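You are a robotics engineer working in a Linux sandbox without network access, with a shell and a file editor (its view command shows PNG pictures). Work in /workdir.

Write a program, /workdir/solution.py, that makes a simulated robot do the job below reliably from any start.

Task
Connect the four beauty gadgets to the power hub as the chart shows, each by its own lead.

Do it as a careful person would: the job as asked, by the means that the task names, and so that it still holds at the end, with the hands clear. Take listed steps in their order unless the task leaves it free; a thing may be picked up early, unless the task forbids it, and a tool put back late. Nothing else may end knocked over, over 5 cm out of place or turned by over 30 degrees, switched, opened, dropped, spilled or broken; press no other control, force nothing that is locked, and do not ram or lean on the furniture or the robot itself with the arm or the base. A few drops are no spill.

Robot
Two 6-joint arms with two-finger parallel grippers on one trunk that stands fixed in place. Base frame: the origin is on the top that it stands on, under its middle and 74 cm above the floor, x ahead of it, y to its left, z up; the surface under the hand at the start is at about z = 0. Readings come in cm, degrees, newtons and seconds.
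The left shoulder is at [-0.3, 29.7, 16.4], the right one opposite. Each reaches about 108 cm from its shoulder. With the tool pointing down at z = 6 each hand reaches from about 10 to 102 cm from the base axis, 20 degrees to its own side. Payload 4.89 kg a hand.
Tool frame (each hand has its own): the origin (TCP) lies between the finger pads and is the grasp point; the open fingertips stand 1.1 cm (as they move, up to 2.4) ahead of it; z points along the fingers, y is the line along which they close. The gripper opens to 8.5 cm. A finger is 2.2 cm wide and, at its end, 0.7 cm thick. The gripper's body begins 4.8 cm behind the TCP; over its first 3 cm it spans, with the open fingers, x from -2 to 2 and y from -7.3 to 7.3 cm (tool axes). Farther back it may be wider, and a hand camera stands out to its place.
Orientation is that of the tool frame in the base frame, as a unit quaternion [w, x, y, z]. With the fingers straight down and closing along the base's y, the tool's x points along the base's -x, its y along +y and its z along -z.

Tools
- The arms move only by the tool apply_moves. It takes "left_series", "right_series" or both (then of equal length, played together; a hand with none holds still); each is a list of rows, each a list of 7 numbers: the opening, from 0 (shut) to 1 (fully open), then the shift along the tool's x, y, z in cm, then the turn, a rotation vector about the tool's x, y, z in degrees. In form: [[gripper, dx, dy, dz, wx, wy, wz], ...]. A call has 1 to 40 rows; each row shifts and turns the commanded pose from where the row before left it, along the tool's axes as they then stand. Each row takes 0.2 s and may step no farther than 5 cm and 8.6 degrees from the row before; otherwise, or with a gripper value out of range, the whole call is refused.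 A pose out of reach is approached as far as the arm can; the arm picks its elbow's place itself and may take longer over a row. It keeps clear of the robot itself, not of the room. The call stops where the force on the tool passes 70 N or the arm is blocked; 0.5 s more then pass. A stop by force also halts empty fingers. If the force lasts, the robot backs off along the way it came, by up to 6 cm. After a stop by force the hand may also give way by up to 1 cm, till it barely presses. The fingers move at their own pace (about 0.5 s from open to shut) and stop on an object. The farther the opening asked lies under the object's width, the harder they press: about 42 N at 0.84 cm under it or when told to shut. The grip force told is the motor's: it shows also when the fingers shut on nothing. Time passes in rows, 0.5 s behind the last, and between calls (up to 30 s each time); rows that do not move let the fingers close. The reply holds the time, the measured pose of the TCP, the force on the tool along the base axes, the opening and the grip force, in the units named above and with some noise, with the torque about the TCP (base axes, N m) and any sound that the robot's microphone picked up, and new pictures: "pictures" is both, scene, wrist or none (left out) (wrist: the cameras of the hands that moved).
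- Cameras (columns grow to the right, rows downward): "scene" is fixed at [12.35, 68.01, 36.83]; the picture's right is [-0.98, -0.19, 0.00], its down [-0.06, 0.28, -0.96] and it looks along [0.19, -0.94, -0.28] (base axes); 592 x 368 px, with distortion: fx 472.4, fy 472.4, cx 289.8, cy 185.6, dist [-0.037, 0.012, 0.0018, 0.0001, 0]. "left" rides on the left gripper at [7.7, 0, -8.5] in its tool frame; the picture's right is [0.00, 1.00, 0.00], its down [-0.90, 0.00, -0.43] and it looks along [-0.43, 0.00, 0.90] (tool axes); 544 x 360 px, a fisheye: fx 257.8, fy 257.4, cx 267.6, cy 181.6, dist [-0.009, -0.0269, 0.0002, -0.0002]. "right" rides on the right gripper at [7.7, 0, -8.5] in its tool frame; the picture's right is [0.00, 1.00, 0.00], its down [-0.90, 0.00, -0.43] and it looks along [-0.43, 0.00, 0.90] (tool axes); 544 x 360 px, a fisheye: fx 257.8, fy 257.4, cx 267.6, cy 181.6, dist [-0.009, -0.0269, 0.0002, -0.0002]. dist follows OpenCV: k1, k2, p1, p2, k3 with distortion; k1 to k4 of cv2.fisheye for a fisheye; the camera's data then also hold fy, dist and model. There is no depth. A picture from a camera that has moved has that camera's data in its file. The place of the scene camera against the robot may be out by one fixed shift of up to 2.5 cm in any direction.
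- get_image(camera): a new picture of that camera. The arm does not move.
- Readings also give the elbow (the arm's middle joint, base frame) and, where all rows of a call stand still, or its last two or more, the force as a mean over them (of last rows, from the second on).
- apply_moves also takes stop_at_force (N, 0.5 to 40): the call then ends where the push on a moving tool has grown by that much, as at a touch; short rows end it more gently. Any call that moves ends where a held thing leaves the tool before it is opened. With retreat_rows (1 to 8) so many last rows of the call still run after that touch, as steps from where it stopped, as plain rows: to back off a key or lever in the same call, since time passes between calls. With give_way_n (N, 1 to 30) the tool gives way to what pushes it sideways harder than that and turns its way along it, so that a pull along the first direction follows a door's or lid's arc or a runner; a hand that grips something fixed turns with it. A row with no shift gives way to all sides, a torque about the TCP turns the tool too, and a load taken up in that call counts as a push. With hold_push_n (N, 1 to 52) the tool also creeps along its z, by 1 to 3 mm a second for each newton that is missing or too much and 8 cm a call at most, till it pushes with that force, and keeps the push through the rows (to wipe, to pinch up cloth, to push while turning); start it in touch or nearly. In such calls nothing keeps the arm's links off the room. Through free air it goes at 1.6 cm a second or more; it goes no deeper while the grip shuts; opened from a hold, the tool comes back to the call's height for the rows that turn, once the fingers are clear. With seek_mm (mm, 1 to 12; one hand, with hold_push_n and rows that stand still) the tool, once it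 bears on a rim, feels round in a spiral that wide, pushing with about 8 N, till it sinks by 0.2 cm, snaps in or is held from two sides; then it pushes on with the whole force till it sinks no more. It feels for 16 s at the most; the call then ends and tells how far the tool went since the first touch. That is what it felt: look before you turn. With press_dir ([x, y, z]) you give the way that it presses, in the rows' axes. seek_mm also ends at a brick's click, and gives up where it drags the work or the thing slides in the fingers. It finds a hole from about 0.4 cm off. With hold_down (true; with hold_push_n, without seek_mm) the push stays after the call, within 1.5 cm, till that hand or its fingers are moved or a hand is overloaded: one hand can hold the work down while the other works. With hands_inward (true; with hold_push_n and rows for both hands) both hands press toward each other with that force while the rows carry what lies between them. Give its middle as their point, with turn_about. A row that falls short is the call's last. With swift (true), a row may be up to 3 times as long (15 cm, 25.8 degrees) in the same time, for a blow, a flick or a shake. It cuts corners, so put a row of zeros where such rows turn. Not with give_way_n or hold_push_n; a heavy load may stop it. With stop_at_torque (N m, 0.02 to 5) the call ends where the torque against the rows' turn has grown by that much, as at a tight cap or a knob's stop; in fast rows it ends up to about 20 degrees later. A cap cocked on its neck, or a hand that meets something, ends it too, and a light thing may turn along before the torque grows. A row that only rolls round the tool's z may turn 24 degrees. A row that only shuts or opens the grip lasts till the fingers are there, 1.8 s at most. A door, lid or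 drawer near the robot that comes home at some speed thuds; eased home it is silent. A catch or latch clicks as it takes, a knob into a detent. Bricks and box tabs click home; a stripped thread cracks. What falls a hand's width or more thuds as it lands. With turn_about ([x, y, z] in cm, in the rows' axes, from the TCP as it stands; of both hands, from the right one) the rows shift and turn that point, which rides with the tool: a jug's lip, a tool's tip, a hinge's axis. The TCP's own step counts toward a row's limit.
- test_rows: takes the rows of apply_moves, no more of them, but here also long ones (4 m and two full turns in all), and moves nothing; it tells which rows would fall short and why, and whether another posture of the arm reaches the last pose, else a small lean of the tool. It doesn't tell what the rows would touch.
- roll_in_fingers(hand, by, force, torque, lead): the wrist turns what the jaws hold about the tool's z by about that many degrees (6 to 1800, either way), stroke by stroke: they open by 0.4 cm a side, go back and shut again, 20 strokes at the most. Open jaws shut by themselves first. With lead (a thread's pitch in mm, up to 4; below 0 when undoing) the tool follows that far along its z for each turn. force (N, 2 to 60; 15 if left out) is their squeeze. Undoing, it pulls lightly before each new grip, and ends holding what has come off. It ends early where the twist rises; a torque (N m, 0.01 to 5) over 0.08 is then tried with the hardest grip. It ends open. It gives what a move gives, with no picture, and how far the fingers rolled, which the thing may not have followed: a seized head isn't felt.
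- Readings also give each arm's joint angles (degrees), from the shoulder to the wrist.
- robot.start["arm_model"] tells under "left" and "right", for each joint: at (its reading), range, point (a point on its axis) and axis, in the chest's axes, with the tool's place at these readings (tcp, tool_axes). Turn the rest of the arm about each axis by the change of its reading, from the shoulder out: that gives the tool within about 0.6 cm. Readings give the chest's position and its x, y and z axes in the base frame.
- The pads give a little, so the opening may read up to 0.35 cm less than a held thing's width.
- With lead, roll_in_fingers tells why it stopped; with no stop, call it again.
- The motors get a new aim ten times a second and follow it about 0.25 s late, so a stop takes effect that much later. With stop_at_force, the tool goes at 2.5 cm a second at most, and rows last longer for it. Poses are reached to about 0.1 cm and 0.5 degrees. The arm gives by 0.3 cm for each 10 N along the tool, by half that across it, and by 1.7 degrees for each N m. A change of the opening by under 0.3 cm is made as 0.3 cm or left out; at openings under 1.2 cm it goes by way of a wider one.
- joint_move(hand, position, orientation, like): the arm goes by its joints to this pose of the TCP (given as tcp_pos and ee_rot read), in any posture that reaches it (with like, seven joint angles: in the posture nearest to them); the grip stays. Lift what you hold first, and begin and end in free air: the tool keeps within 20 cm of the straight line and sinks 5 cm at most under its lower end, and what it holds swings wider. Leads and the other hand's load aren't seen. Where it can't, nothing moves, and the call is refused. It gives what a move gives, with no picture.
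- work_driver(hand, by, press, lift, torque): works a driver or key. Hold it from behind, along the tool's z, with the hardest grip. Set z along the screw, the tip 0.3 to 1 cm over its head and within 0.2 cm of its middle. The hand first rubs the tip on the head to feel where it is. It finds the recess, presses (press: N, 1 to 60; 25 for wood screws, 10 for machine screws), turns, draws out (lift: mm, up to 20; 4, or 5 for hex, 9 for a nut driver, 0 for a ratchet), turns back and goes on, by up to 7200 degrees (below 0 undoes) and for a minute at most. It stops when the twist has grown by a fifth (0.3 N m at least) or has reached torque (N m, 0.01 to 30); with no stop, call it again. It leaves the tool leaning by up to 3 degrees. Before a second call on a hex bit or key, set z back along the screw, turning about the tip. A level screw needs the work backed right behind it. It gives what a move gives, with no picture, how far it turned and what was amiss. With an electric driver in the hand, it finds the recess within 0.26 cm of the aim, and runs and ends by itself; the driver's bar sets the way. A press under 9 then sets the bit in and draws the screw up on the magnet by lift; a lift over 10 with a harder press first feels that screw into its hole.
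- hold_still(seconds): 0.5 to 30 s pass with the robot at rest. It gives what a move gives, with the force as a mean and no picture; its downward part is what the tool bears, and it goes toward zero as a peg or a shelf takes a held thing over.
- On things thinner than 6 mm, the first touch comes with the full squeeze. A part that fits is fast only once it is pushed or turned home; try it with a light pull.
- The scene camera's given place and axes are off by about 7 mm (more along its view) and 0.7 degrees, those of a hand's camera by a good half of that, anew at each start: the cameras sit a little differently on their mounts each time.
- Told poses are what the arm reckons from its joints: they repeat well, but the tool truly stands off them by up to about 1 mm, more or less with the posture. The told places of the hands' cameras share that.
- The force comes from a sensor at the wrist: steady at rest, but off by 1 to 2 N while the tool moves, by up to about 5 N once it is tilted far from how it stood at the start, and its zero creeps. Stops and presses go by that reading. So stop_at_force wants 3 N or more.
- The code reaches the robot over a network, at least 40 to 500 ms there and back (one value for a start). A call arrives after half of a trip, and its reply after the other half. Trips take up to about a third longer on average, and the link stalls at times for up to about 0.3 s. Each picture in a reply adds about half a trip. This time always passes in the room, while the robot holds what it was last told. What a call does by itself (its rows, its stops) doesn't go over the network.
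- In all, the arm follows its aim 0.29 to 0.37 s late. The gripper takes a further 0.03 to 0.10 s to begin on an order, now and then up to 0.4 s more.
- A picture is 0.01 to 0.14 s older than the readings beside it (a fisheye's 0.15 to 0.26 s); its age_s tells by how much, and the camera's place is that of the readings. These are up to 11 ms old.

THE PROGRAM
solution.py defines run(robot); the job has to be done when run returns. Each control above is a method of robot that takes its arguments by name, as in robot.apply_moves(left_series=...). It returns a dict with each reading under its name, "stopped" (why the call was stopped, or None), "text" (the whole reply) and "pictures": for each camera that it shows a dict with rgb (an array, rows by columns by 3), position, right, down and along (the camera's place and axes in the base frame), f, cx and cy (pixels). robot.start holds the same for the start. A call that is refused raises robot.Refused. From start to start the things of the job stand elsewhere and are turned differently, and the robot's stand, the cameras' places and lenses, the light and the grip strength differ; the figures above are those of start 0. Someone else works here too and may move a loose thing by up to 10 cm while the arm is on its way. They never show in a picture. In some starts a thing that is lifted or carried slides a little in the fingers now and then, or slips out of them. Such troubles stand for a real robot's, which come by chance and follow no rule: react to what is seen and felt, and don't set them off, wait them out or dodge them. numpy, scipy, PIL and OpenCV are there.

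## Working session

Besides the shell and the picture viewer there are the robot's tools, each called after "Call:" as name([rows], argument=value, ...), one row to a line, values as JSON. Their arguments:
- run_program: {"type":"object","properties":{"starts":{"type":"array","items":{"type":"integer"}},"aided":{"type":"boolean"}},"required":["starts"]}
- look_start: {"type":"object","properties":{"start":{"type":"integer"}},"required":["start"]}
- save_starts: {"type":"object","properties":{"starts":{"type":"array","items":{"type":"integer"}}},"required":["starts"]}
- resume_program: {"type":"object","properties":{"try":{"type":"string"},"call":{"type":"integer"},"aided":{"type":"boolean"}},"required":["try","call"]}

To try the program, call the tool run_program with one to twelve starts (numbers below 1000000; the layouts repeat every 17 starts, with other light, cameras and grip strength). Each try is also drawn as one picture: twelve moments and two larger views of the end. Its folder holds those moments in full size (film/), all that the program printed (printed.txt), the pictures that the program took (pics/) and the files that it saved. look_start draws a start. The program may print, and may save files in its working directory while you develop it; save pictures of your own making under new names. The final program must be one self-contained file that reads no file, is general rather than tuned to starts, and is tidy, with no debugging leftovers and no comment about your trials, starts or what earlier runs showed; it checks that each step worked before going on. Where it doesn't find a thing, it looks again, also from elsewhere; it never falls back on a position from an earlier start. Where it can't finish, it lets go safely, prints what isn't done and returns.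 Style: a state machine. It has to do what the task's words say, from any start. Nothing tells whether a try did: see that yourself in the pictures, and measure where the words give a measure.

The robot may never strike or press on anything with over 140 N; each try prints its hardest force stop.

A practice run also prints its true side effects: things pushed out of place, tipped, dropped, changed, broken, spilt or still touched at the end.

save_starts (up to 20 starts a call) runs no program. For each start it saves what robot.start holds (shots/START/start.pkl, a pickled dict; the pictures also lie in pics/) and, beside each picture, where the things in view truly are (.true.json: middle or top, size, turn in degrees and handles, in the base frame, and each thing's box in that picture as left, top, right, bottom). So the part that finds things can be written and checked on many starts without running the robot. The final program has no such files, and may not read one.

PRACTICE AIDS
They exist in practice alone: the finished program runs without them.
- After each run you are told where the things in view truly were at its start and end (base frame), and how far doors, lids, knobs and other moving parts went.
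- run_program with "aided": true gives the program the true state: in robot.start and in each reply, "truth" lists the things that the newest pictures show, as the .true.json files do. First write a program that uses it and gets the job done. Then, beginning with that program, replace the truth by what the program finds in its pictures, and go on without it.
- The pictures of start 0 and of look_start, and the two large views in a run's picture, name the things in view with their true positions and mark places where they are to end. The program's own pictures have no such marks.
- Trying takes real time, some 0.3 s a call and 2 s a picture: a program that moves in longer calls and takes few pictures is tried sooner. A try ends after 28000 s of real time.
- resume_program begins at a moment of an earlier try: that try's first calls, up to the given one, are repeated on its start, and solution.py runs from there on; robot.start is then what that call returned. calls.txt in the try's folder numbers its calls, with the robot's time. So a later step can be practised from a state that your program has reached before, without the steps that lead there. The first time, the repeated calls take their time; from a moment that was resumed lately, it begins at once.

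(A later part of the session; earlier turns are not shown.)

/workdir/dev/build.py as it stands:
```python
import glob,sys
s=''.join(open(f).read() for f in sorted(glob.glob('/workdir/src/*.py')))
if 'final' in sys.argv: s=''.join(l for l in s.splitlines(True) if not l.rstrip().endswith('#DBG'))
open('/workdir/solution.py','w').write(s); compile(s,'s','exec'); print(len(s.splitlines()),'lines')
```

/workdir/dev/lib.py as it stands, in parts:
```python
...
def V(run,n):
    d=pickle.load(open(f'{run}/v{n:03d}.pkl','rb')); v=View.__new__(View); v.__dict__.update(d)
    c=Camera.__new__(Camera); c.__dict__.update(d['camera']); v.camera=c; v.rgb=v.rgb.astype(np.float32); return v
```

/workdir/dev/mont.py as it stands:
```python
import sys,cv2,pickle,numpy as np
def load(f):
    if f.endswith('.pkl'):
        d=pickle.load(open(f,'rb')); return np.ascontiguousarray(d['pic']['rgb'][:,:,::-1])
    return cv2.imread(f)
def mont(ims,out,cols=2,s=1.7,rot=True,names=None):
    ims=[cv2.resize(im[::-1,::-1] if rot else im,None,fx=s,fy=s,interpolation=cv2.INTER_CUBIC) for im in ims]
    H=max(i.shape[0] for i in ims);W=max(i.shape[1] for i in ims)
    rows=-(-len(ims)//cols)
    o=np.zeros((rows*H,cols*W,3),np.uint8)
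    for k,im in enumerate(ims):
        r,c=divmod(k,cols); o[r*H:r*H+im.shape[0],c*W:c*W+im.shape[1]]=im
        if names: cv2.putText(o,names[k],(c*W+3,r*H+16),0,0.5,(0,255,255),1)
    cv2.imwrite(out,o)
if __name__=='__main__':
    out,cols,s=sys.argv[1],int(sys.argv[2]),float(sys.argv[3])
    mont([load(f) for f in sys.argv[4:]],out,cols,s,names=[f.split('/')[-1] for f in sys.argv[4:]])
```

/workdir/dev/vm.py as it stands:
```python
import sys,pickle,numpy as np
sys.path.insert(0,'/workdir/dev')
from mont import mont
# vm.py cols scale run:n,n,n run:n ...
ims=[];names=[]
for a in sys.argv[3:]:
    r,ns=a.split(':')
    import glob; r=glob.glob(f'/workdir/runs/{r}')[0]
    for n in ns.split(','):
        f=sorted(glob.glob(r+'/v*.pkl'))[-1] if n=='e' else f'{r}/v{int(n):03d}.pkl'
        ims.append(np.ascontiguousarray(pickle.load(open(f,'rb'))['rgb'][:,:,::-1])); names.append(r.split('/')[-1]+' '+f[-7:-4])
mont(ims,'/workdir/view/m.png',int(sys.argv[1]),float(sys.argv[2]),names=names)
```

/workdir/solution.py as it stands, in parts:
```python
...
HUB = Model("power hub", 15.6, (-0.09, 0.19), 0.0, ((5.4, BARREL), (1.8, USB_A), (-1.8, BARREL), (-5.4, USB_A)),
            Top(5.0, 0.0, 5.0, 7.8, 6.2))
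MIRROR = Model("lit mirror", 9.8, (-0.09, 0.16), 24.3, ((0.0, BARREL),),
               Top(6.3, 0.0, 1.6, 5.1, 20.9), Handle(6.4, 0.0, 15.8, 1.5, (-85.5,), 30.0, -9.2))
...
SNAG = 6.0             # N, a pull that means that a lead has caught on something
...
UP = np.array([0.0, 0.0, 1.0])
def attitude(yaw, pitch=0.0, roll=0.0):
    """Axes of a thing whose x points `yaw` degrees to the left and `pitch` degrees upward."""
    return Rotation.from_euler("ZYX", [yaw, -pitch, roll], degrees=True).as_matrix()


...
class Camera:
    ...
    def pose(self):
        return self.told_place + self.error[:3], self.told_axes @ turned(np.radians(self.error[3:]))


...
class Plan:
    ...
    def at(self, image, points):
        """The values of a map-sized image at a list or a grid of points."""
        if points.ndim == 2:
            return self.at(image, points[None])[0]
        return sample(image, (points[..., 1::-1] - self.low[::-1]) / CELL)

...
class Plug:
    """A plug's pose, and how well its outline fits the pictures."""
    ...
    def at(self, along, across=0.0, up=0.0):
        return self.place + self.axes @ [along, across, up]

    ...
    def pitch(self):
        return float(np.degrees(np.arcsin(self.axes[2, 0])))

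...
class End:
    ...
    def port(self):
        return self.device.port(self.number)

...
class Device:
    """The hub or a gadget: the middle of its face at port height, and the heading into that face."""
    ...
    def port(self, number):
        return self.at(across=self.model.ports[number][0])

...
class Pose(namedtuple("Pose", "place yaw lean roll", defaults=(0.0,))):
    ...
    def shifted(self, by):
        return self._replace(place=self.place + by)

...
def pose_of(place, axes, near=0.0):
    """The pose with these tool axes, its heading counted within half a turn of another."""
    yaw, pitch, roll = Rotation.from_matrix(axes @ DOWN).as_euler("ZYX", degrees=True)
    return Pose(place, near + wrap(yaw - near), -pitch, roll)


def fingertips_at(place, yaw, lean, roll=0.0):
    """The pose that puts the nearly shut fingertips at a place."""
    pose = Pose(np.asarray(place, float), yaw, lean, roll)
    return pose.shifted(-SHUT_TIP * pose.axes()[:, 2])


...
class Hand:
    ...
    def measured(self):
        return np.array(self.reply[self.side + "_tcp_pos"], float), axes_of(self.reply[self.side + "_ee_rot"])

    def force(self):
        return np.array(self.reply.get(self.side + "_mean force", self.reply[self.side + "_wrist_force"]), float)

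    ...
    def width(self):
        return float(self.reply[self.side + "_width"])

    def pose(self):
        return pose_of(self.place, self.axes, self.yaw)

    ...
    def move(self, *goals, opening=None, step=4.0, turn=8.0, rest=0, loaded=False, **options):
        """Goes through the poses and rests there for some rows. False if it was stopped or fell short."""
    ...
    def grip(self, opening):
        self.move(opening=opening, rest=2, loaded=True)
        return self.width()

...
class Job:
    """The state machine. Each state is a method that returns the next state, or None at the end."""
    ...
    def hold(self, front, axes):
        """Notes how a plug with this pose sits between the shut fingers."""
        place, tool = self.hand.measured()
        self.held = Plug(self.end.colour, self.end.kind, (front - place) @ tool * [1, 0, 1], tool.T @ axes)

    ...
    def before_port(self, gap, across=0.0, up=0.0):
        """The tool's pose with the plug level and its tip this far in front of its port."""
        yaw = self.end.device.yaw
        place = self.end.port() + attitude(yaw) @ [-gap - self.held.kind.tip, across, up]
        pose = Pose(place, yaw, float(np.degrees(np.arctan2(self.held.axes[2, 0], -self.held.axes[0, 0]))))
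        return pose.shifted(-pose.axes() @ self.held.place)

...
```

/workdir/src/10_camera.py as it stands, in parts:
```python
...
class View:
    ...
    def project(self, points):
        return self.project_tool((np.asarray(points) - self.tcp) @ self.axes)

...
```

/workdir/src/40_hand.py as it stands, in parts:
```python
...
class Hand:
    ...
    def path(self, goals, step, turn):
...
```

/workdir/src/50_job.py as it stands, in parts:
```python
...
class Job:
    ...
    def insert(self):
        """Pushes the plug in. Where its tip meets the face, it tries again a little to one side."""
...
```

View /workdir/view/m.png

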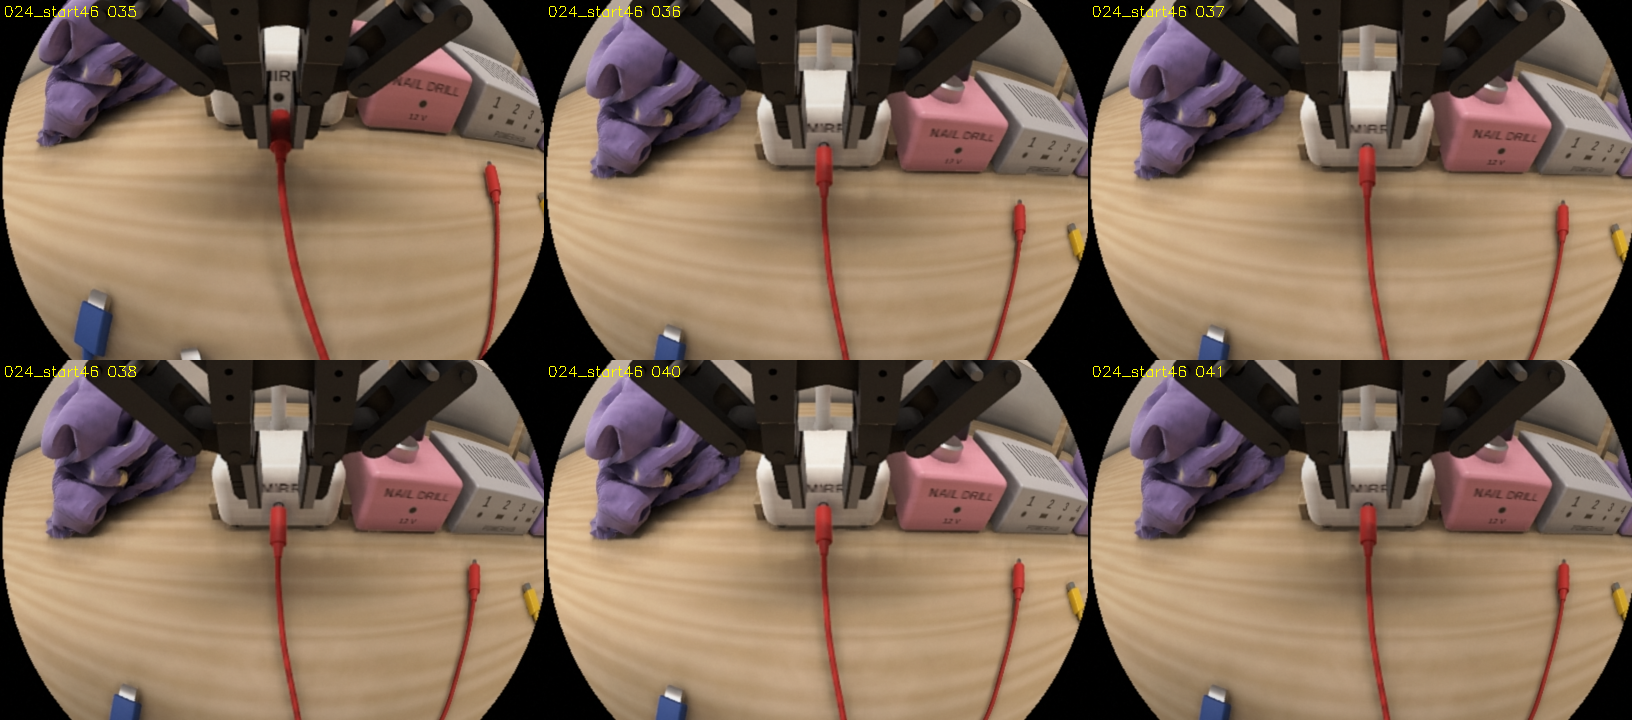

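```bash
cd /workdir && cat > dev/exp6.py <<'EOF'

def run(robot):
    j=Job(robot); h=j.hand
    h.opening=2.0
    dev=j.devices[MIRROR]; dev.place=np.array([42.03,16.0,2.96]); dev.yaw=-0.1
    j.row=Device(HUB,np.array([42.45,-8.55,2.96]))
    end=[e for e in j.ends if e.device is dev][0]; j.end=end; kind=end.kind; yaw=dev.yaw
    tip=end.port()+[1.15,-0.01,0.06]; ax=attitude(0.0,7.85)
    plug=Plug(end.colour,kind,tip-ax[:,0]*kind.tip,ax)
    behind = fingertips_at(plug.at(-kind.body - 1.35, 0, -0.7), yaw, 4 + plug.pitch())
    h.move(behind.shifted(2 * UP), behind, step=0.7, stop_at_force=SNAG)
    print('w',h.grip(0.0))
    j.hold(plug.place, attitude(yaw, plug.pitch()))
    level = j.before_port(-1.15)
    h.move(level, step=0.3, rest=1, stop_at_force=2 * SNAG)
    def show(tag):
        p,a=h.measured(); P=pose_of(p,a); c=p+a@[-1.1,0,1.7]
        print(tag,'tcp',p.round(2),'lean %.1f yaw %.1f roll %.1f'%(P.lean,P.yaw,P.roll),'contact',c.round(2),'F',h.force().round(1),'M',np.round(h.reply['left_moment'],2),'w',h.width(),h.snaps)
    show('level')
    aim=level
    for k in range(9):
        aim=aim.shifted([0.3,0,0])
        h.move(aim,step=0.25,rest=2,loaded=True)
        show('push%d'%k)
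        if h.snaps or -h.force()[0]>52: break
    for dz in (0.15,0.15,0.15,-0.15,-0.15,-0.15,-0.15,-0.15,-0.15):
        if h.snaps: break
        aim=aim.shifted([0,0,dz])
        h.move(aim,step=0.25,rest=2,loaded=True)
        show('dz %.2f'%dz)
    h.move(h.pose()._replace(place=h.measured()[0]), step=0.5, rest=1, loaded=True); show('off')
EOF
python3 dev/build.py; cp solution.py dev/solution_024.py; cat dev/exp6.py >> solution.py
```

```text
1664 lines
```

Call:
resume_program(try="024_start46", call=142)

```text
start 46: the program crashed; ended at 415 s after 0 calls; force stops 0; side effects: red lead b is still touched; picture: runs/025_start46/film.png
truly, at the start (base frame, cm): red lead middle [26.4, 2.4, 0.2]; red plug middle [36.9, -0.9, 0.6], turned -90.0 degrees; red plug middle [36.9, 5.9, 0.6], turned -90.0 degrees; blue lead middle [19.0, 15.3, 0.2]; blue plug middle [30.0, 16.2, 0.5], turned -103.0 degrees; blue plug middle [28.3, 9.6, 0.5], turned -103.0 degrees; black lead middle [27.0, -29.6, 0.2]; black plug middle [38.0, -30.6, 0.6], turned -77.0 degrees; black plug middle [36.5, -24.0, 0.6], turned -77.0 degrees; yellow lead middle [22.8, -13.3, 0.2]; yellow plug middle [33.3, -9.7, 0.5], turned -89.0 degrees; yellow plug middle [33.3, -16.5, 0.5], turned -89.0 degrees; brush washer middle [47.5, -33.0, 7.1], turned -90.0 degrees; nail drill middle [47.5, 5.2, 9.4], turned -90.0 degrees; lit mirror middle [59.8, 11.6, 10.5], turned -91.0 degrees; power hub middle [47.5, -8.5, 3.1], turned -90.0 degrees
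truly, at the end (base frame, cm): red lead middle [29.4, 10.0, 0.5]; red plug middle [37.0, -0.8, 0.6], turned -119.0 degrees; red plug middle [40.9, 16.0, 2.7], turned -90.0 degrees; blue lead middle [16.4, 21.0, 0.5]; blue plug middle [27.2, 25.3, 0.5], turned -95.0 degrees; blue plug middle [25.6, 19.1, 0.5], turned -72.0 degrees; black lead middle [27.0, -29.6, 0.2]; black plug middle [38.0, -30.6, 0.6], turned -77.0 degrees; black plug middle [36.5, -24.0, 0.6], turned -77.0 degrees; yellow lead middle [22.8, -13.3, 0.2]; yellow plug middle [33.3, -9.7, 0.5], turned -89.0 degrees; yellow plug middle [33.3, -16.5, 0.5], turned -89.0 degrees; lit mirror middle [47.6, 16.0, 10.5], turned -90.0 degrees; nail drill middle [47.5, 5.2, 9.4], turned -90.0 degrees; purple pyjama top middle [52.8, 34.8, 4.4], its own corners (two of the hem, then the upper outer ends) [[62.2, 35.6, 0.4], [51.8, 32.9, 0.2], [60.9, 47.6, 1.2], [59.7, 28.8, 0.1]], the middle of its top edge [41.8, 37.9, 0.4], 12% lying open; power hub middle [47.5, -8.5, 3.1], turned -90.0 degrees
Traceback (most recent call last):
  File "solution.py", line 1667, in run
    j=Job(robot); h=j.hand
  File "solution.py", line 1027, in __init__
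    self.robot, self.hand, self.right = robot, Hand(robot, "left"), Hand(robot, "right")
                                               ~~~~^^^^^^^^^^^^^^^
  File "solution.py", line 918, in __init__
    self.camera = Camera(robot.start, side)
                  ~~~~~~^^^^^^^^^^^^^^^^^^^
  File "solution.py", line 145, in __init__
    axes, picture = axes_of(reading[side + "_ee_rot"]), reading["pictures"][side]
                                                        ~~~~~~~~~~~~~~~~~~~^^^^^^
KeyError: 'left'
```

```bash
cd /workdir && python3 - <<'EOF'
s=open('dev/exp6.py').read()
s=s.replace("    j=Job(robot); h=j.hand\n","    robot.start['pictures']={c:robot.get_image(camera=c)['pictures'][c] for c in ('left','right')}\n    j=Job(robot); h=j.hand\n")
open('dev/exp6.py','w').write(s)
EOF
python3 dev/build.py; cat dev/exp6.py >> solution.py
```

```text
1664 lines
```

Call:
resume_program(try="024_start46", call=142)

```text
start 46: the program ran to its end; ended at 427 s after 9 calls; force stops 0; side effects: red lead b is still touched; picture: runs/026_start46/film.png
truly, at the start (base frame, cm): red lead middle [26.4, 2.4, 0.2]; red plug middle [36.9, -0.9, 0.6], turned -90.0 degrees; red plug middle [36.9, 5.9, 0.6], turned -90.0 degrees; blue lead middle [19.0, 15.3, 0.2]; blue plug middle [30.0, 16.2, 0.5], turned -103.0 degrees; blue plug middle [28.3, 9.6, 0.5], turned -103.0 degrees; black lead middle [27.0, -29.6, 0.2]; black plug middle [38.0, -30.6, 0.6], turned -77.0 degrees; black plug middle [36.5, -24.0, 0.6], turned -77.0 degrees; yellow lead middle [22.8, -13.3, 0.2]; yellow plug middle [33.3, -9.7, 0.5], turned -89.0 degrees; yellow plug middle [33.3, -16.5, 0.5], turned -89.0 degrees; brush washer middle [47.5, -33.0, 7.1], turned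 -90.0 degrees; nail drill middle [47.5, 5.2, 9.4], turned -90.0 degrees; lit mirror middle [59.8, 11.6, 10.5], turned -91.0 degrees; power hub middle [47.5, -8.5, 3.1], turned -90.0 degrees
truly, at the end (base frame, cm): red lead middle [29.6, 10.1, 0.9]; red plug middle [37.0, -0.8, 0.6], turned -120.0 degrees; red plug middle [41.3, 16.0, 3.0], turned -90.0 degrees; blue lead middle [16.4, 21.0, 0.5]; blue plug middle [27.2, 25.3, 0.5], turned -95.0 degrees; blue plug middle [25.6, 19.1, 0.5], turned -72.0 degrees; black lead middle [27.0, -29.6, 0.2]; black plug middle [38.0, -30.6, 0.6], turned -77.0 degrees; black plug middle [36.5, -24.0, 0.6], turned -77.0 degrees; yellow lead middle [22.8, -13.3, 0.2]; yellow plug middle [33.3, -9.7, 0.5], turned -89.0 degrees; yellow plug middle [33.3, -16.5, 0.5], turned -89.0 degrees; lit mirror middle [47.6, 16.0, 10.5], turned -90.0 degrees; nail drill middle [47.5, 5.2, 9.4], turned -90.0 degrees; purple pyjama top middle [52.8, 34.8, 4.4], its own corners (two of the hem, then the upper outer ends) [[62.2, 35.6, 0.4], [51.8, 32.9, 0.2], [60.9, 47.6, 1.2], [59.7, 28.8, 0.1]], the middle of its top edge [41.8, 37.9, 0.4], 12% lying open; power hub middle [47.5, -8.5, 3.1], turned -90.0 degrees
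w 1.13
level tcp [39.01 15.98  4.62] lean 9.3 yaw -0.0 roll 0.1 contact [40.37 15.98  3.12] F [-1.1  1.6 -0.5] M [-0.14  0.    0.01] w 1.13 0
push0 tcp [39.12 16.01  4.7 ] lean 5.0 yaw 0.0 roll -0.1 contact [40.37 16.01  3.1 ] F [-8.4 -0.7  1. ] M [-0.06  0.14 -0.04] w 1.13 0
push1 tcp [39.24 16.01  4.58] lean 4.7 yaw 0.0 roll 0.0 contact [40.48 16.01  2.98] F [-14.8   0.8   1.9] M [-0.03  0.26  0.02] w 1.13 0
push2 tcp [39.48 16.04  4.57] lean 4.6 yaw -0.1 roll -0.1 contact [40.71 16.03  2.96] F [-17.   -0.4   1.8] M [-0.11  0.22 -0.02] w 1.13 1
off tcp [39.46 16.    4.54] lean 5.5 yaw 0.1 roll -0.1 contact [40.72 16.    2.95] F [-2.8  1.   3.3] M [-0.07  0.1   0.03] w 1.13 1
```

```bash
cd /workdir && sed -n 128,160p runs/024_start46/calls.txt | tr '\n' ';'; cat runs/026_start46/log.txt | cut -c1-250
```

```text
128 391.3 s apply_moves;129 392.8 s apply_moves;130 394.4 s apply_moves;131 396.0 s apply_moves;132 397.6 s apply_moves;133 399.1 s apply_moves;134 400.9 s apply_moves;135 402.2 s apply_moves;136 404.4 s apply_moves;137 407.3 s apply_moves;138 408.7 s apply_moves;139 410.4 s apply_moves;140 412.2 s apply_moves;141 413.7 s apply_moves;142 415.3 s apply_moves;143 416.9 s apply_moves;144 418.4 s apply_moves;145 420.0 s apply_moves;146 421.8 s apply_moves;147 423.1 s apply_moves;148 425.3 s apply_moves;149 428.0 s apply_moves;150 429.4 s apply_moves;151 430.7 s apply_moves;152 432.5 s apply_moves;153 434.0 s apply_moves;154 435.6 s apply_moves;155 437.1 s apply_moves;156 438.7 s apply_moves;157 440.2 s apply_moves;158 442.0 s apply_moves;159 443.3 s apply_moves;160 445.5 s apply_moves;[0] call 4 (left hand): force changed by as much as was asked; the commanded po ["left joints allow a turn about the tool's z of: [190.0, -150.0]"] [39.0, 16.0, 4.6]
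```

Call:
resume_program(try="024_start46", call=143)

```text
start 46: the program ran to its end; ended at 450 s after 24 calls; force stops 0; side effects: lit mirror is still touched; red lead b is still touched; picture: runs/027_start46/film.png
truly, at the start (base frame, cm): red lead middle [26.4, 2.4, 0.2]; red plug middle [36.9, -0.9, 0.6], turned -90.0 degrees; red plug middle [36.9, 5.9, 0.6], turned -90.0 degrees; blue lead middle [19.0, 15.3, 0.2]; blue plug middle [30.0, 16.2, 0.5], turned -103.0 degrees; blue plug middle [28.3, 9.6, 0.5], turned -103.0 degrees; black lead middle [27.0, -29.6, 0.2]; black plug middle [38.0, -30.6, 0.6], turned -77.0 degrees; black plug middle [36.5, -24.0, 0.6], turned -77.0 degrees; yellow lead middle [22.8, -13.3, 0.2]; yellow plug middle [33.3, -9.7, 0.5], turned -89.0 degrees; yellow plug middle [33.3, -16.5, 0.5], turned -89.0 degrees; brush washer middle [47.5, -33.0, 7.1], turned -90.0 degrees; nail drill middle [47.5, 5.2, 9.4], turned -90.0 degrees; lit mirror middle [59.8, 11.6, 10.5], turned -91.0 degrees; power hub middle [47.5, -8.5, 3.1], turned -90.0 degrees
truly, at the end (base frame, cm): red lead middle [29.5, 10.3, 0.6]; red plug middle [37.0, -0.7, 0.6], turned -124.0 degrees; red plug middle [40.9, 16.0, 2.8], turned -91.0 degrees; blue lead middle [16.4, 21.0, 0.5]; blue plug middle [27.2, 25.3, 0.5], turned -95.0 degrees; blue plug middle [25.6, 19.1, 0.5], turned -72.0 degrees; black lead middle [27.0, -29.6, 0.2]; black plug middle [38.0, -30.6, 0.6], turned -77.0 degrees; black plug middle [36.5, -24.0, 0.6], turned -77.0 degrees; yellow lead middle [22.8, -13.3, 0.2]; yellow plug middle [33.3, -9.7, 0.5], turned -89.0 degrees; yellow plug middle [33.3, -16.5, 0.5], turned -89.0 degrees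; lit mirror middle [47.6, 16.0, 10.5], turned -90.0 degrees; nail drill middle [47.5, 5.2, 9.4], turned -90.0 degrees; purple pyjama top middle [52.8, 34.8, 4.4], its own corners (two of the hem, then the upper outer ends) [[62.2, 35.6, 0.4], [51.8, 32.9, 0.2], [60.9, 47.6, 1.2], [59.7, 28.8, 0.1]], the middle of its top edge [41.8, 37.9, 0.4], 12% lying open; power hub middle [47.5, -8.5, 3.1], turned -90.0 degrees

push1 tcp [39.32 16.01  4.6 ] lean 4.7 yaw 0.0 roll -0.2 contact [40.56 16.    3.  ] F [-16.9   1.2   2.7] M [-0.05  0.19  0.04] w 1.13 0
push2 tcp [39.46 16.04  4.47] lean 4.2 yaw -0.1 roll -0.2 contact [40.68 16.03  2.86] F [-19.5  -0.5  -0.1] M [-0.05  0.42 -0.01] w 1.13 0
push3 tcp [39.74 16.    4.47] lean 4.1 yaw -0.1 roll -0.2 contact [40.96 15.99  2.85] F [-21.8   0.5   0.4] M [-0.1   0.41  0.  ] w 1.13 0
push4 tcp [40.02 16.01  4.43] lean 4.1 yaw -0.1 roll -0.2 contact [41.24 16.    2.81] F [-23.5  -0.2   0.6] M [-0.02  0.38 -0.03] w 1.13 0
push5 tcp [40.34 16.02  4.44] lean 4.1 yaw -0.1 roll -0.2 contact [41.56 16.01  2.82] F [-24.4   0.2   1. ] M [-0.1   0.45 -0.02] w 1.13 0
push6 tcp [40.52 16.02  4.41] lean 4.1 yaw -0.1 roll -0.2 contact [41.74 16.01  2.79] F [-25.1  -0.    1.6] M [-0.03  0.47 -0.02] w 1.13 0
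push7 tcp [40.88 16.    4.38] lean 4.1 yaw -0.1 roll -0.2 contact [42.1  15.99  2.76] F [-25.1   0.    1.3] M [-0.03  0.41  0.  ] w 1.13 0
push8 tcp [41.26 16.    4.37] lean 4.4 yaw -0.2 roll 0.0 contact [42.49 16.    2.76] F [-24.1  -0.4   0.6] M [-0.1   0.42 -0.01] w 1.13 0
dz 0.15 tcp [41.33 16.01  4.39] lean 4.0 yaw -0.0 roll 0.2 contact [42.55 16.02  2.77] F [-21.3   1.7  -4.1] M [-0.1   0.49  0.02] w 1.13 0
dz 0.15 tcp [41.33 16.01  4.39] lean 4.0 yaw -0.0 roll 0.1 contact [42.55 16.01  2.77] F [-18.5   0.9  -7.8] M [-0.09  0.42  0.01] w 1.13 0
dz 0.15 tcp [41.32 16.    4.51] lean 3.9 yaw -0.0 roll 0.1 contact [42.53 16.    2.89] F [-17.7   0.2 -10.2] M [-0.12  0.8   0.23] w 1.13 0
dz -0.15 tcp [41.33 15.99  4.42] lean 4.0 yaw -0.0 roll 0.1 contact [42.55 15.99  2.8 ] F [-17.8   0.4  -7.6] M [0.12 0.73 0.34] w 1.13 0
dz -0.15 tcp [41.33 15.99  4.42] lean 4.0 yaw -0.0 roll 0.1 contact [42.55 15.99  2.8 ] F [-19.1   0.7  -5.4] M [0.02 0.72 0.24] w 1.13 0
dz -0.15 tcp [41.31 15.99  4.41] lean 4.4 yaw -0.1 roll 0.1 contact [42.54 15.99  2.8 ] F [-21.3   1.8  -0.2] M [-0.06  0.42  0.04] w 1.13 0
dz -0.15 tcp [41.31 15.99  4.41] lean 4.5 yaw -0.1 roll 0.1 contact [42.54 15.99  2.8 ] F [-22.    2.1   2.7] M [-0.1   0.38  0.04] w 1.13 0
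dz -0.15 tcp [41.31 15.99  4.4 ] lean 4.5 yaw -0.0 roll 0.1 contact [42.54 15.99  2.79] F [-23.3   2.5   8. ] M [0.   0.5  0.19] w 1.13 0
dz -0.15 tcp [41.31 15.98  4.38] lean 4.5 yaw -0.0 roll 0.2 contact [42.54 15.99  2.77] F [-24.    2.6  10.9] M [-0.06  0.28  0.02] w 1.13 0
off tcp [41.28 15.98  4.34] lean 5.4 yaw 0.0 roll 0.0 contact [42.53 15.98  2.75] F [-6.2  1.8  7.7] M [-0.08  0.13  0.05] w 1.13 0
```

```bash
cd /workdir && awk '{printf "%s:%.1f%s ", $1, $2-p, ($4=="apply_moves"?"":"("$4")"); p=$2}' runs/024_start46/calls.txt | tr ' ' '\n' | sed -n 95,150p | tr '\n' ' '; python3 - <<'EOF'
import json,glob
for n in (130,142,155,168):
    d=json.load(open(f'/workdir/runs/024_start46/pics/{n}_left.json')); print(n,{k:d[k] for k in d if k in('time_s','age_s','position','time')})
EOF
```

```text
95:2.4 96:1.4 97:2.0 98:1.3 99:3.0 100:4.8 101:2.3 102:1.4 103:2.0 104:1.5 105:1.6 106:1.5 107:1.6 108:1.5 109:1.6 110:1.3 111:1.4 112:2.2 113:2.8 114:1.4 115:1.5 116:1.8 117:1.6 118:1.5 119:1.6 120:1.6 121:1.5 122:1.8 123:1.3 124:2.2 125:2.7 126:1.4 127:1.3 128:1.8 129:1.5 130:1.6 131:1.6 132:1.6 133:1.5 134:1.8 135:1.3 136:2.2 137:2.9 138:1.4 139:1.7 140:1.8 141:1.5 142:1.6 143:1.6 144:1.5 145:1.6 146:1.8 147:1.3 148:2.2 149:2.7 150:1.4 130 {'position': [28.23, 15.91, 11.4], 'age_s': 0.204}
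142 {'position': [29.39, 16.04, 15.0], 'age_s': 0.21}
155 {'position': [29.45, 15.97, 15.08], 'age_s': 0.217}
168 {'position': [29.36, 15.97, 15.05], 'age_s': 0.205}
```

Call:
resume_program(try="024_start46", call=112)

```text
start 46: the program ran to its end; ended at 386 s after 16 calls; force stops 0; side effects: red lead b is still touched; picture: runs/028_start46/film.png
truly, at the start (base frame, cm): red lead middle [26.4, 2.4, 0.2]; red plug middle [36.9, -0.9, 0.6], turned -90.0 degrees; red plug middle [36.9, 5.9, 0.6], turned -90.0 degrees; blue lead middle [19.0, 15.3, 0.2]; blue plug middle [30.0, 16.2, 0.5], turned -103.0 degrees; blue plug middle [28.3, 9.6, 0.5], turned -103.0 degrees; black lead middle [27.0, -29.6, 0.2]; black plug middle [38.0, -30.6, 0.6], turned -77.0 degrees; black plug middle [36.5, -24.0, 0.6], turned -77.0 degrees; yellow lead middle [22.8, -13.3, 0.2]; yellow plug middle [33.3, -9.7, 0.5], turned -89.0 degrees; yellow plug middle [33.3, -16.5, 0.5], turned -89.0 degrees; brush washer middle [47.5, -33.0, 7.1], turned -90.0 degrees; nail drill middle [47.5, 5.2, 9.4], turned -90.0 degrees; lit mirror middle [59.8, 11.6, 10.5], turned -91.0 degrees; power hub middle [47.5, -8.5, 3.1], turned -90.0 degrees
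truly, at the end (base frame, cm): red lead middle [29.5, 10.0, 0.8]; red plug middle [37.0, -0.8, 0.6], turned -119.0 degrees; red plug middle [41.3, 16.0, 3.0], turned -90.0 degrees; blue lead middle [16.4, 21.0, 0.5]; blue plug middle [27.2, 25.3, 0.5], turned -95.0 degrees; blue plug middle [25.6, 19.1, 0.5], turned -72.0 degrees; black lead middle [27.0, -29.6, 0.2]; black plug middle [38.0, -30.6, 0.6], turned -77.0 degrees; black plug middle [36.5, -24.0, 0.6], turned -77.0 degrees; yellow lead middle [22.8, -13.3, 0.2]; yellow plug middle [33.3, -9.7, 0.5], turned -89.0 degrees; yellow plug middle [33.3, -16.5, 0.5], turned -89.0 degrees; lit mirror middle [47.6, 16.0, 10.5], turned -90.0 degrees; nail drill middle [47.5, 5.2, 9.4], turned -90.0 degrees; purple pyjama top middle [52.8, 34.8, 4.4], its own corners (two of the hem, then the upper outer ends) [[62.2, 35.6, 0.4], [51.8, 32.9, 0.2], [60.9, 47.6, 1.2], [59.7, 28.8, 0.1]], the middle of its top edge [41.8, 37.9, 0.4], 12% lying open; power hub middle [47.5, -8.5, 3.1], turned -90.0 degrees
w 0.71
level tcp [38.05 15.96  4.66] lean 3.9 yaw -0.3 roll -0.1 contact [39.26 15.95  3.04] F [ 1.   0.5 -1.4] M [-0.09  0.17 -0.01] w 0.71 0
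push0 tcp [38.08 16.02  4.6 ] lean 3.4 yaw -0.5 roll -0.1 contact [39.28 16.01  2.97] F [-8.5  0.1  0.6] M [-0.16  0.21 -0.03] w 0.71 0
push1 tcp [38.09 16.03  4.51] lean 3.0 yaw -0.3 roll 0.0 contact [39.28 16.02  2.87] F [-16.2   0.7   0.4] M [-0.07  0.29  0.  ] w 0.71 0
push2 tcp [38.21 16.08  4.38] lean 2.5 yaw -0.5 roll 0.0 contact [39.38 16.07  2.73] F [-21.9   0.9  -2. ] M [-0.08  0.57 -0.01] w 0.71 0
push3 tcp [38.28 16.06  4.27] lean 2.1 yaw -0.5 roll 0.0 contact [39.44 16.05  2.61] F [-27.6   0.4  -2.6] M [-0.03  0.61  0.  ] w 0.71 0
push4 tcp [38.35 16.05  4.23] lean 1.7 yaw -0.5 roll 0.1 contact [39.5  16.04  2.56] F [-35.4   1.5  -0.6] M [0.05 0.72 0.03] w 0.71 0
push5 tcp [38.37 16.05  4.23] lean 1.4 yaw -0.6 roll 0.0 contact [39.51 16.04  2.56] F [-42.6   0.4   1.7] M [-0.01  0.84  0.02] w 0.71 0
push6 tcp [38.39 16.05  4.24] lean 1.0 yaw -0.5 roll 0.1 contact [39.52 16.04  2.56] F [-52.6  -0.4   3.9] M [-0.02  0.92  0.  ] w 0.71 0
dz 0.15 tcp [38.4  16.06  4.25] lean 0.9 yaw -0.5 roll 0.1 contact [39.53 16.05  2.57] F [-51.4  -1.   -1.3] M [-0.03  0.96 -0.02] w 0.71 0
dz 0.15 tcp [38.4  16.07  4.25] lean 0.8 yaw -0.5 roll 0.1 contact [39.52 16.06  2.57] F [-50.6  -1.3  -4.2] M [-0.04  1.01 -0.04] w 0.71 0
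dz 0.15 tcp [38.79 15.98  4.75] lean 1.5 yaw -0.3 roll 0.1 contact [39.93 15.98  3.08] F [-44.4   0.8  -0.7] M [-0.05  0.8   0.01] w 0.76 1
off tcp [38.68 15.98  4.71] lean 3.8 yaw -0.1 roll 0.0 contact [39.89 15.98  3.09] F [-2.2  1.   0.4] M [-0.07  0.18  0.03] w 0.76 1
```

```bash
cd /workdir; grep -v "call None" runs/024_start63/log.txt | sed -n 1,52p | sed 's/, /,/g' | cut -c1-150; echo; grep -v "call None" runs/024_start36/log.txt | sed -n 1,44p | sed 's/, /,/g' | cut -c1-150
```

```text
[3] calibrate 0.1 [0.08,-0.14,-0.07,-0.58,0.07,0.02] [3.3,-44.6,58.7]
[6] power hub ([42.49,-8.49,2.96],-0.2,1.98)
[7] lit mirror None
[7] brush washer ([42.48,-33.0,2.96],-0.4,1.96)
[7] nail drill ([42.52,5.22,2.96],-0.4,1.95)
[8] wax warmer None
[9] outline lit mirror [59.75,11.57,0.48] 0.99 5523
[9] outline wax warmer [59.69,-13.49,-2.0] 0.55 1816
[10] outline lit mirror [59.69,11.51,1.52] 0.99 13911
[10] holding lit mirror [60.96,12.74,18.43] 1.28 [1.04,0.97,1.55]
[10]   lifted 1.28 [-1.0,-0.8,-8.8]
[10]   there [48.6,17.04,18.93] 1.28 [-1.0,-0.5,-9.6]
[10]   down [48.56,17.02,18.48] 1.28 [-1.1,-0.5,-9.6]
[13] power hub ([42.52,-8.56,2.96],-0.2,1.98)
[13] lit mirror ([42.18,15.87,2.96],1.1,1.89)
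[13] brush washer ([42.5,-33.01,2.96],0.1,1.96)
[13] nail drill ([42.5,5.23,2.96],-0.1,1.95)
[14] wax warmer None
[15] outline wax warmer [59.63,-13.49,-2.4] 0.96 1938
[16] outline wax warmer [59.69,-13.43,-1.04] 0.96 5310
[16] holding wax warmer [58.1,-13.29,12.44] 1.97 [-0.7,-0.62,2.46]
[16]   lifted 1.97 [-0.1,1.6,-9.2]
[16]   there [63.04,-6.72,12.75] 1.97 [-0.6,1.1,-8.9]
[16]   down [63.04,-6.73,12.42] 1.97 [-0.8,1.5,-8.4]
[17] outline wax warmer [64.69,-6.43,3.52] 0.96 2378
[18] outline wax warmer [64.75,-6.49,4.48] 0.97 6654
[18] holding wax warmer [64.9,-5.41,13.44] 1.97 [0.93,-0.81,1.11]
[18]   lifted 1.97 [-1.2,-0.4,-9.3]
[18]   there [66.39,19.05,16.71] 1.97 [-2.1,-1.5,-9.6]
[18]   down [66.34,19.1,13.54] 1.97 [-0.8,-2.0,-5.4]
[19] outline wax warmer [66.13,17.89,5.52] 0.98 3194
[20] outline wax warmer [66.13,17.89,5.52] 0.98 8429
[20] holding wax warmer [65.71,17.85,13.65] 1.97 [-0.61,-1.94,1.17]
[20]   lifted 1.97 [-0.9,0.3,-9.9]
[20] call 6 (left hand): force changed by as much as was asked; the commanded po ["left joints allow a turn about the tool's z of: [220.0,-120.0]"] [4
[20]   CARRY STOPPED [44.93,-22.37,15.22] 1.97 [-0.1,1.1,-9.8]
[20]   there [44.9,-22.4,15.24] 1.97 [-0.02,0.97,-10.58]
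[20] call 5 (left hand): force changed by as much as was asked; the commanded po ["left joints allow a turn about the tool's z of: [220.0,-120.0]"] [4
[20]   down [44.89,-22.33,15.19] 1.97 [-1.1,0.9,-8.2]
[23] power hub ([42.5,-8.6,2.96],-0.3,1.98)
[23] lit mirror ([42.19,15.86,2.96],-0.3,1.9)
[23] brush washer ([42.51,-32.98,2.96],-0.2,1.93)
[23] nail drill ([42.49,5.2,2.96],0.0,1.95)
[23] wax warmer ([41.62,-22.51,2.96],10.3,1.74)
[27] seen red[40]l(37,6,1)l(37,-1,1) yel[40]A(33,-10,4)C(33,-16,1) bla[40]l(36,-24,13)l(38,-31,13) blu[40]A(30,16,-13)C(28,10,-10)
[28] == move blue for red handle [13.0,17.0] moves 1
[28] cord 99 200 [12.5,16.86,2.4] -111 0 True w 0.29
[28] lay at [28.0,21.0] -15 w 0.29
[32] seen red[40]l(37,6,1)l(37,-1,0) yel[40]A(33,-10,0)C(33,-17,-0) bla[40]l(36,-24,13)l(38,-31,13) blu[40]A(26,24,-11)C(25,19,14)
[32] == red plug at [37.0,6.0] try 1
[34] plug barrel [38.02,5.87,0.82] ypr [0.0,-0.0,14.0] fit 0.93 way 1.0
[34] grasp True width 1.16 raised 0.21 the red lead in the lit mirror

[3] calibrate 0.14 [0.23,-0.42,-0.43,0.24,0.34,0.26] [3.4,-44.49,58.8]
[6] power hub ([42.58,-8.39,2.96],-0.3,1.97)
[6] lit mirror ([42.57,15.91,2.96],-0.4,1.89)
[6] brush washer ([42.58,-32.94,2.96],-0.3,1.94)
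[7] nail drill None
[7] wax warmer ([42.48,-22.25,2.96],-0.5,1.88)
[8] outline nail drill [59.72,-3.89,-0.96] 0.51 2584
[9] outline nail drill [59.59,-3.95,-1.04] 0.58 7155
[9] holding nail drill [60.26,-6.35,12.44] 1.68 [2.95,1.63,0.14]
[9]   lifted 1.68 [2.8,1.1,-9.6]
[9]   there [63.04,-6.52,12.8] 1.64 [2.7,1.5,-10.0]
[9]   down [63.16,-6.58,12.74] 1.64 [4.5,-0.5,-0.7]
[10] outline nail drill [63.16,-3.83,-4.96] 0.79 2670
[11] outline nail drill [63.22,-3.89,-4.48] 0.81 7463
[11] holding nail drill [65.35,-6.17,13.44] 1.64 [1.06,-0.94,1.23]
[11]   lifted 1.64 [0.5,-0.1,-7.3]
[11]   there [66.31,18.2,16.68] 1.64 [1.9,-0.5,-9.4]
[11]   down [66.57,18.14,13.94] 1.64 [4.0,-5.0,4.9]
[12] outline nail drill [64.28,19.11,0.0] 0.77 5471
[13] outline nail drill [64.28,19.17,-0.48] 0.78 11660
[13] holding nail drill [66.17,16.78,13.65] 1.68 [-2.84,0.93,5.22]
[13]   lifted 1.68 [0.0,1.0,-5.5]
[13] call 24 (left hand): force changed by as much as was asked; the commanded p ["left joints allow a turn about the tool's z of: [230.0,-110.0]"] [4
[13]   CARRY STOPPED [42.31,2.95,15.71] 1.64 [-0.9,0.2,-9.2]
[13]   there [42.33,2.94,15.75] 1.64 [-1.0,-0.17,-9.09]
[13] call 5 (left hand): force changed by as much as was asked; the commanded po ["left joints allow a turn about the tool's z of: [230.0,-110.0]"] [4
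[13]   down [42.23,2.99,15.64] 1.64 [-1.2,-0.2,-7.6]
[16] power hub ([42.61,-8.41,2.96],-1.3,1.96)
[16] lit mirror ([42.54,15.92,2.96],-1.4,1.69)
[16] brush washer ([42.56,-32.95,2.96],-0.4,1.92)
[16] nail drill ([36.55,7.01,2.96],-7.4,1.9)
[16] wax warmer ([42.44,-22.27,2.96],-0.3,1.88)
[16] holding nail drill [43.1,3.78,13.65] 1.64 [-0.5,-0.41,1.16]
[16]   lifted 1.64 [-0.6,0.1,-7.6]
[16] call 19 (left hand): force changed by as much as was asked; the commanded p ["left joints allow a turn about the tool's z of: [230.0,-110.0]"] [4
[16]   CARRY STOPPED [48.13,3.03,15.15] 1.64 [-1.1,-0.6,-8.3]
[16]   there [48.14,3.03,15.18] 1.64 [-0.95,-0.44,-8.9]
[16] call 4 (left hand): force changed by as much as was asked; the commanded po ["left joints allow a turn about the tool's z of: [230.0,-110.0]"] [4
[16]   down [48.24,3.02,15.16] 1.64 [-1.4,-0.2,-7.7]
[19] power hub ([42.57,-8.41,2.96],-0.6,1.97)
[19] lit mirror ([42.57,15.98,2.96],-0.5,1.85)
[19] brush washer ([42.55,-32.93,2.96],-0.4,1.93)
[19] nail drill ([41.74,6.36,2.96],3.6,1.71)
[19] wax warmer ([42.45,-22.26,2.96],-0.8,1.86)
```

```bash
cd /workdir && python3 dev/vm.py 3 1.0 024_start36:16,19,23 024_start63:21,22,26; grep -v "call None" runs/024_start36/log.txt | sed -n 45,200p | grep -n "drill\|DOWN\|align" | sed 's/, /,/g' | cut -c1-150
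```

```text
10:[31] align w 1.16 mid -0.04 tip -0.05 pitch -0.22 fit 0.96 port [42.44,15.92] [-0.13,-0.06] 0.98
19:[35] align w 1.16 mid -0.08 tip -0.07 pitch 0.29 fit 0.79 port [42.48,-3.02] [-0.14,-0.01] 0.96
37:[53] align w 1.8 mid -0.11 tip -0.22 pitch -2.62 fit 0.89 port [42.48,-13.81] [0.11,0.02] 0.98
42:[56] align w 1.4 mid -0.0 tip -0.02 pitch -0.75 fit 0.92 port [42.49,-32.95] [-0.06,-0.01] 0.94
52:[68] align w 1.16 mid -0.04 tip -0.05 pitch -0.22 fit 0.9 port [42.61,-10.23] [0.09,-0.03] 0.97
56:[70] grasp True width 1.16 raised 0.02 the black lead in the nail drill
57:[71] align w 1.16 mid -0.03 tip -0.02 pitch 0.21 fit 0.91 port [41.88,6.47] [0.14,0.11] 0.97
69:[84] grasp True width 1.16 raised -0.01 the black lead in the nail drill
70:[85] align w 1.16 mid -0.03 tip -0.03 pitch 0.12 fit 0.76 port [41.33,6.32] [-0.55,-0.15] 0.0
71:[85] PUT DOWN [32.45,6.0,2.92] on edge False
72:[92] nail drill ([43.52,5.88,2.96],11.7,1.87)
78:[98] grasp True width 1.12 raised 0.1 the black lead in the nail drill
79:[99] align w 1.12 mid 0.05 tip 0.04 pitch 0.14 fit 0.84 port [43.67,6.28] [0.16,0.4] 0.83
82:[100] align w 1.12 mid -0.75 tip -0.74 pitch 0.34 fit 0.74 port [43.64,6.21] [-0.03,-0.06] 0.92
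83:[100] PUT DOWN [32.45,6.0,2.92] on edge False
87:[106] grasp True width 1.12 raised -0.02 the black lead in the nail drill
88:[107] align w 1.12 mid -0.01 tip -0.02 pitch -0.25 fit 0.84 port [43.61,6.19] [-0.03,-0.03] 0.96
91:[108] align w 1.12 mid -0.4 tip -0.37 pitch 0.56 fit 0.85 port [44.95,6.92] [1.34,0.73] 0.0
92:[108] PUT DOWN [32.45,6.0,2.92] on edge False
93:[115] nail drill ([42.56,5.4,2.96],-0.9,1.94)
99:[121] grasp True width 1.12 raised -0.04 the black lead in the nail drill
100:[122] align w 1.12 mid -0.06 tip -0.07 pitch -0.29 fit 0.93 port [42.52,5.38] [-0.04,-0.02] 0.97
114:[135] align w 1.8 mid -0.07 tip -0.0 pitch 1.47 fit 0.92 port [42.55,-6.62] [-0.08,-0.05] 0.97
119:[138] align w 1.4 mid -0.02 tip -0.02 pitch 0.04 fit 0.96 port [42.5,-22.34] [0.06,-0.08] 0.96
```

View /workdir/view/m.png

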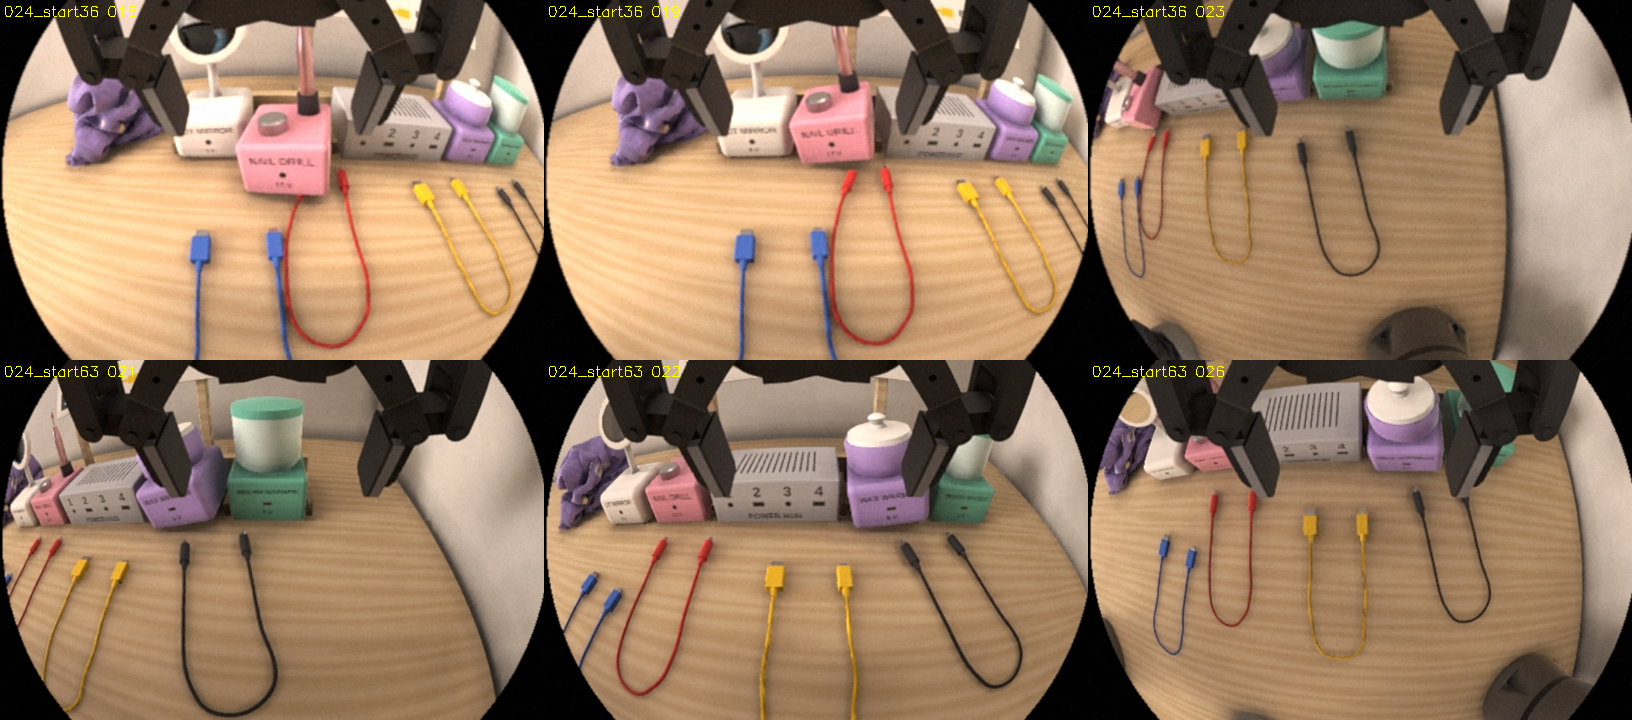

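```bash
cd /workdir && cat dev/lib.py | head -40; python3 - <<'EOF'
import sys; sys.path.insert(0,'dev')
from lib import *
import cv2,numpy as np
ims=[]
for run,n in (('024_start36',7),('024_start63',8)):
    v=V(run,n)
    im=cv2.resize(v.rgb[:,:,::-1].astype(np.uint8),None,fx=5,fy=5,interpolation=cv2.INTER_CUBIC)
    ys=(0.05,10.35) if '36' in run else (-17.05,-27.7)
    for y in ys:
        for x in (42.5,52.5):
            for z in (0,1,2,3):
                p=v.project(np.array([x,y,z],float))*5+2
                cv2.circle(im,tuple(int(t) for t in p),3,(0,255,0) if x<50 else (0,0,255),-1)
    ims.append(im[350:900,900:1800])
cv2.imwrite('view/m.png',np.hstack(ims))
EOF
```

```text
import glob,pickle,json,sys,re
for _f in sorted(glob.glob('/workdir/src/*.py')): exec(compile(open(_f).read(),_f,'exec'))
DATA=sorted(glob.glob('/workdir/runs/00[89]_start*'))
def start_no(d): return int(re.search(r'start(\d+)',d).group(1))
def mount_of(d):
    return Camera(pickle.load(open(f'/workdir/shots/{start_no(d)%17}/start.pkl','rb')),'left')
def loadv(d,n,m):
    p=pickle.load(open(f'{d}/{n}.pkl','rb')); return View(p['pic'],m,p['last']['left_width'])
def truth(d): return pickle.load(open(d+'/truth.pkl','rb'))
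def bgr(a): return np.clip(a,0,255).astype(np.uint8)[:,:,::-1].copy()

def setup(d):
    m=mount_of(d); vs=[loadv(d,f'top{i}',m) for i in range(3)]; calibrate(vs); learn_table_colour(vs); return m,vs
def true_plugs(d):
    out=[]
    for t in truth(d):
        if 'plug' in t['name']:
            k={1.2:BARREL,1.8:USB_A,1.4:USB_C}[t['size'][0]]
            out.append((t['name'].split()[0],k,np.array(t['centre']),t['yaw']+90,t['tilt']))
    return out
def V(run,n):
    d=pickle.load(open(f'{run}/v{n:03d}.pkl','rb')); v=View.__new__(View); v.__dict__.update(d)
    c=Camera.__new__(Camera); c.__dict__.update(d['camera']); v.camera=c; v.rgb=v.rgb.astype(np.float32); return vTraceback (most recent call last):
  File "<stdin>", line 6, in <module>
  File "/workdir/dev/lib.py", line 22, in V
    d=pickle.load(open(f'{run}/v{n:03d}.pkl','rb')); v=View.__new__(View); v.__dict__.update(d)
                  ~~~~^^^^^^^^^^^^^^^^^^^^^^^^^^^^
FileNotFoundError: [Errno 2] No such file or directory: '024_start36/v007.pkl'
```

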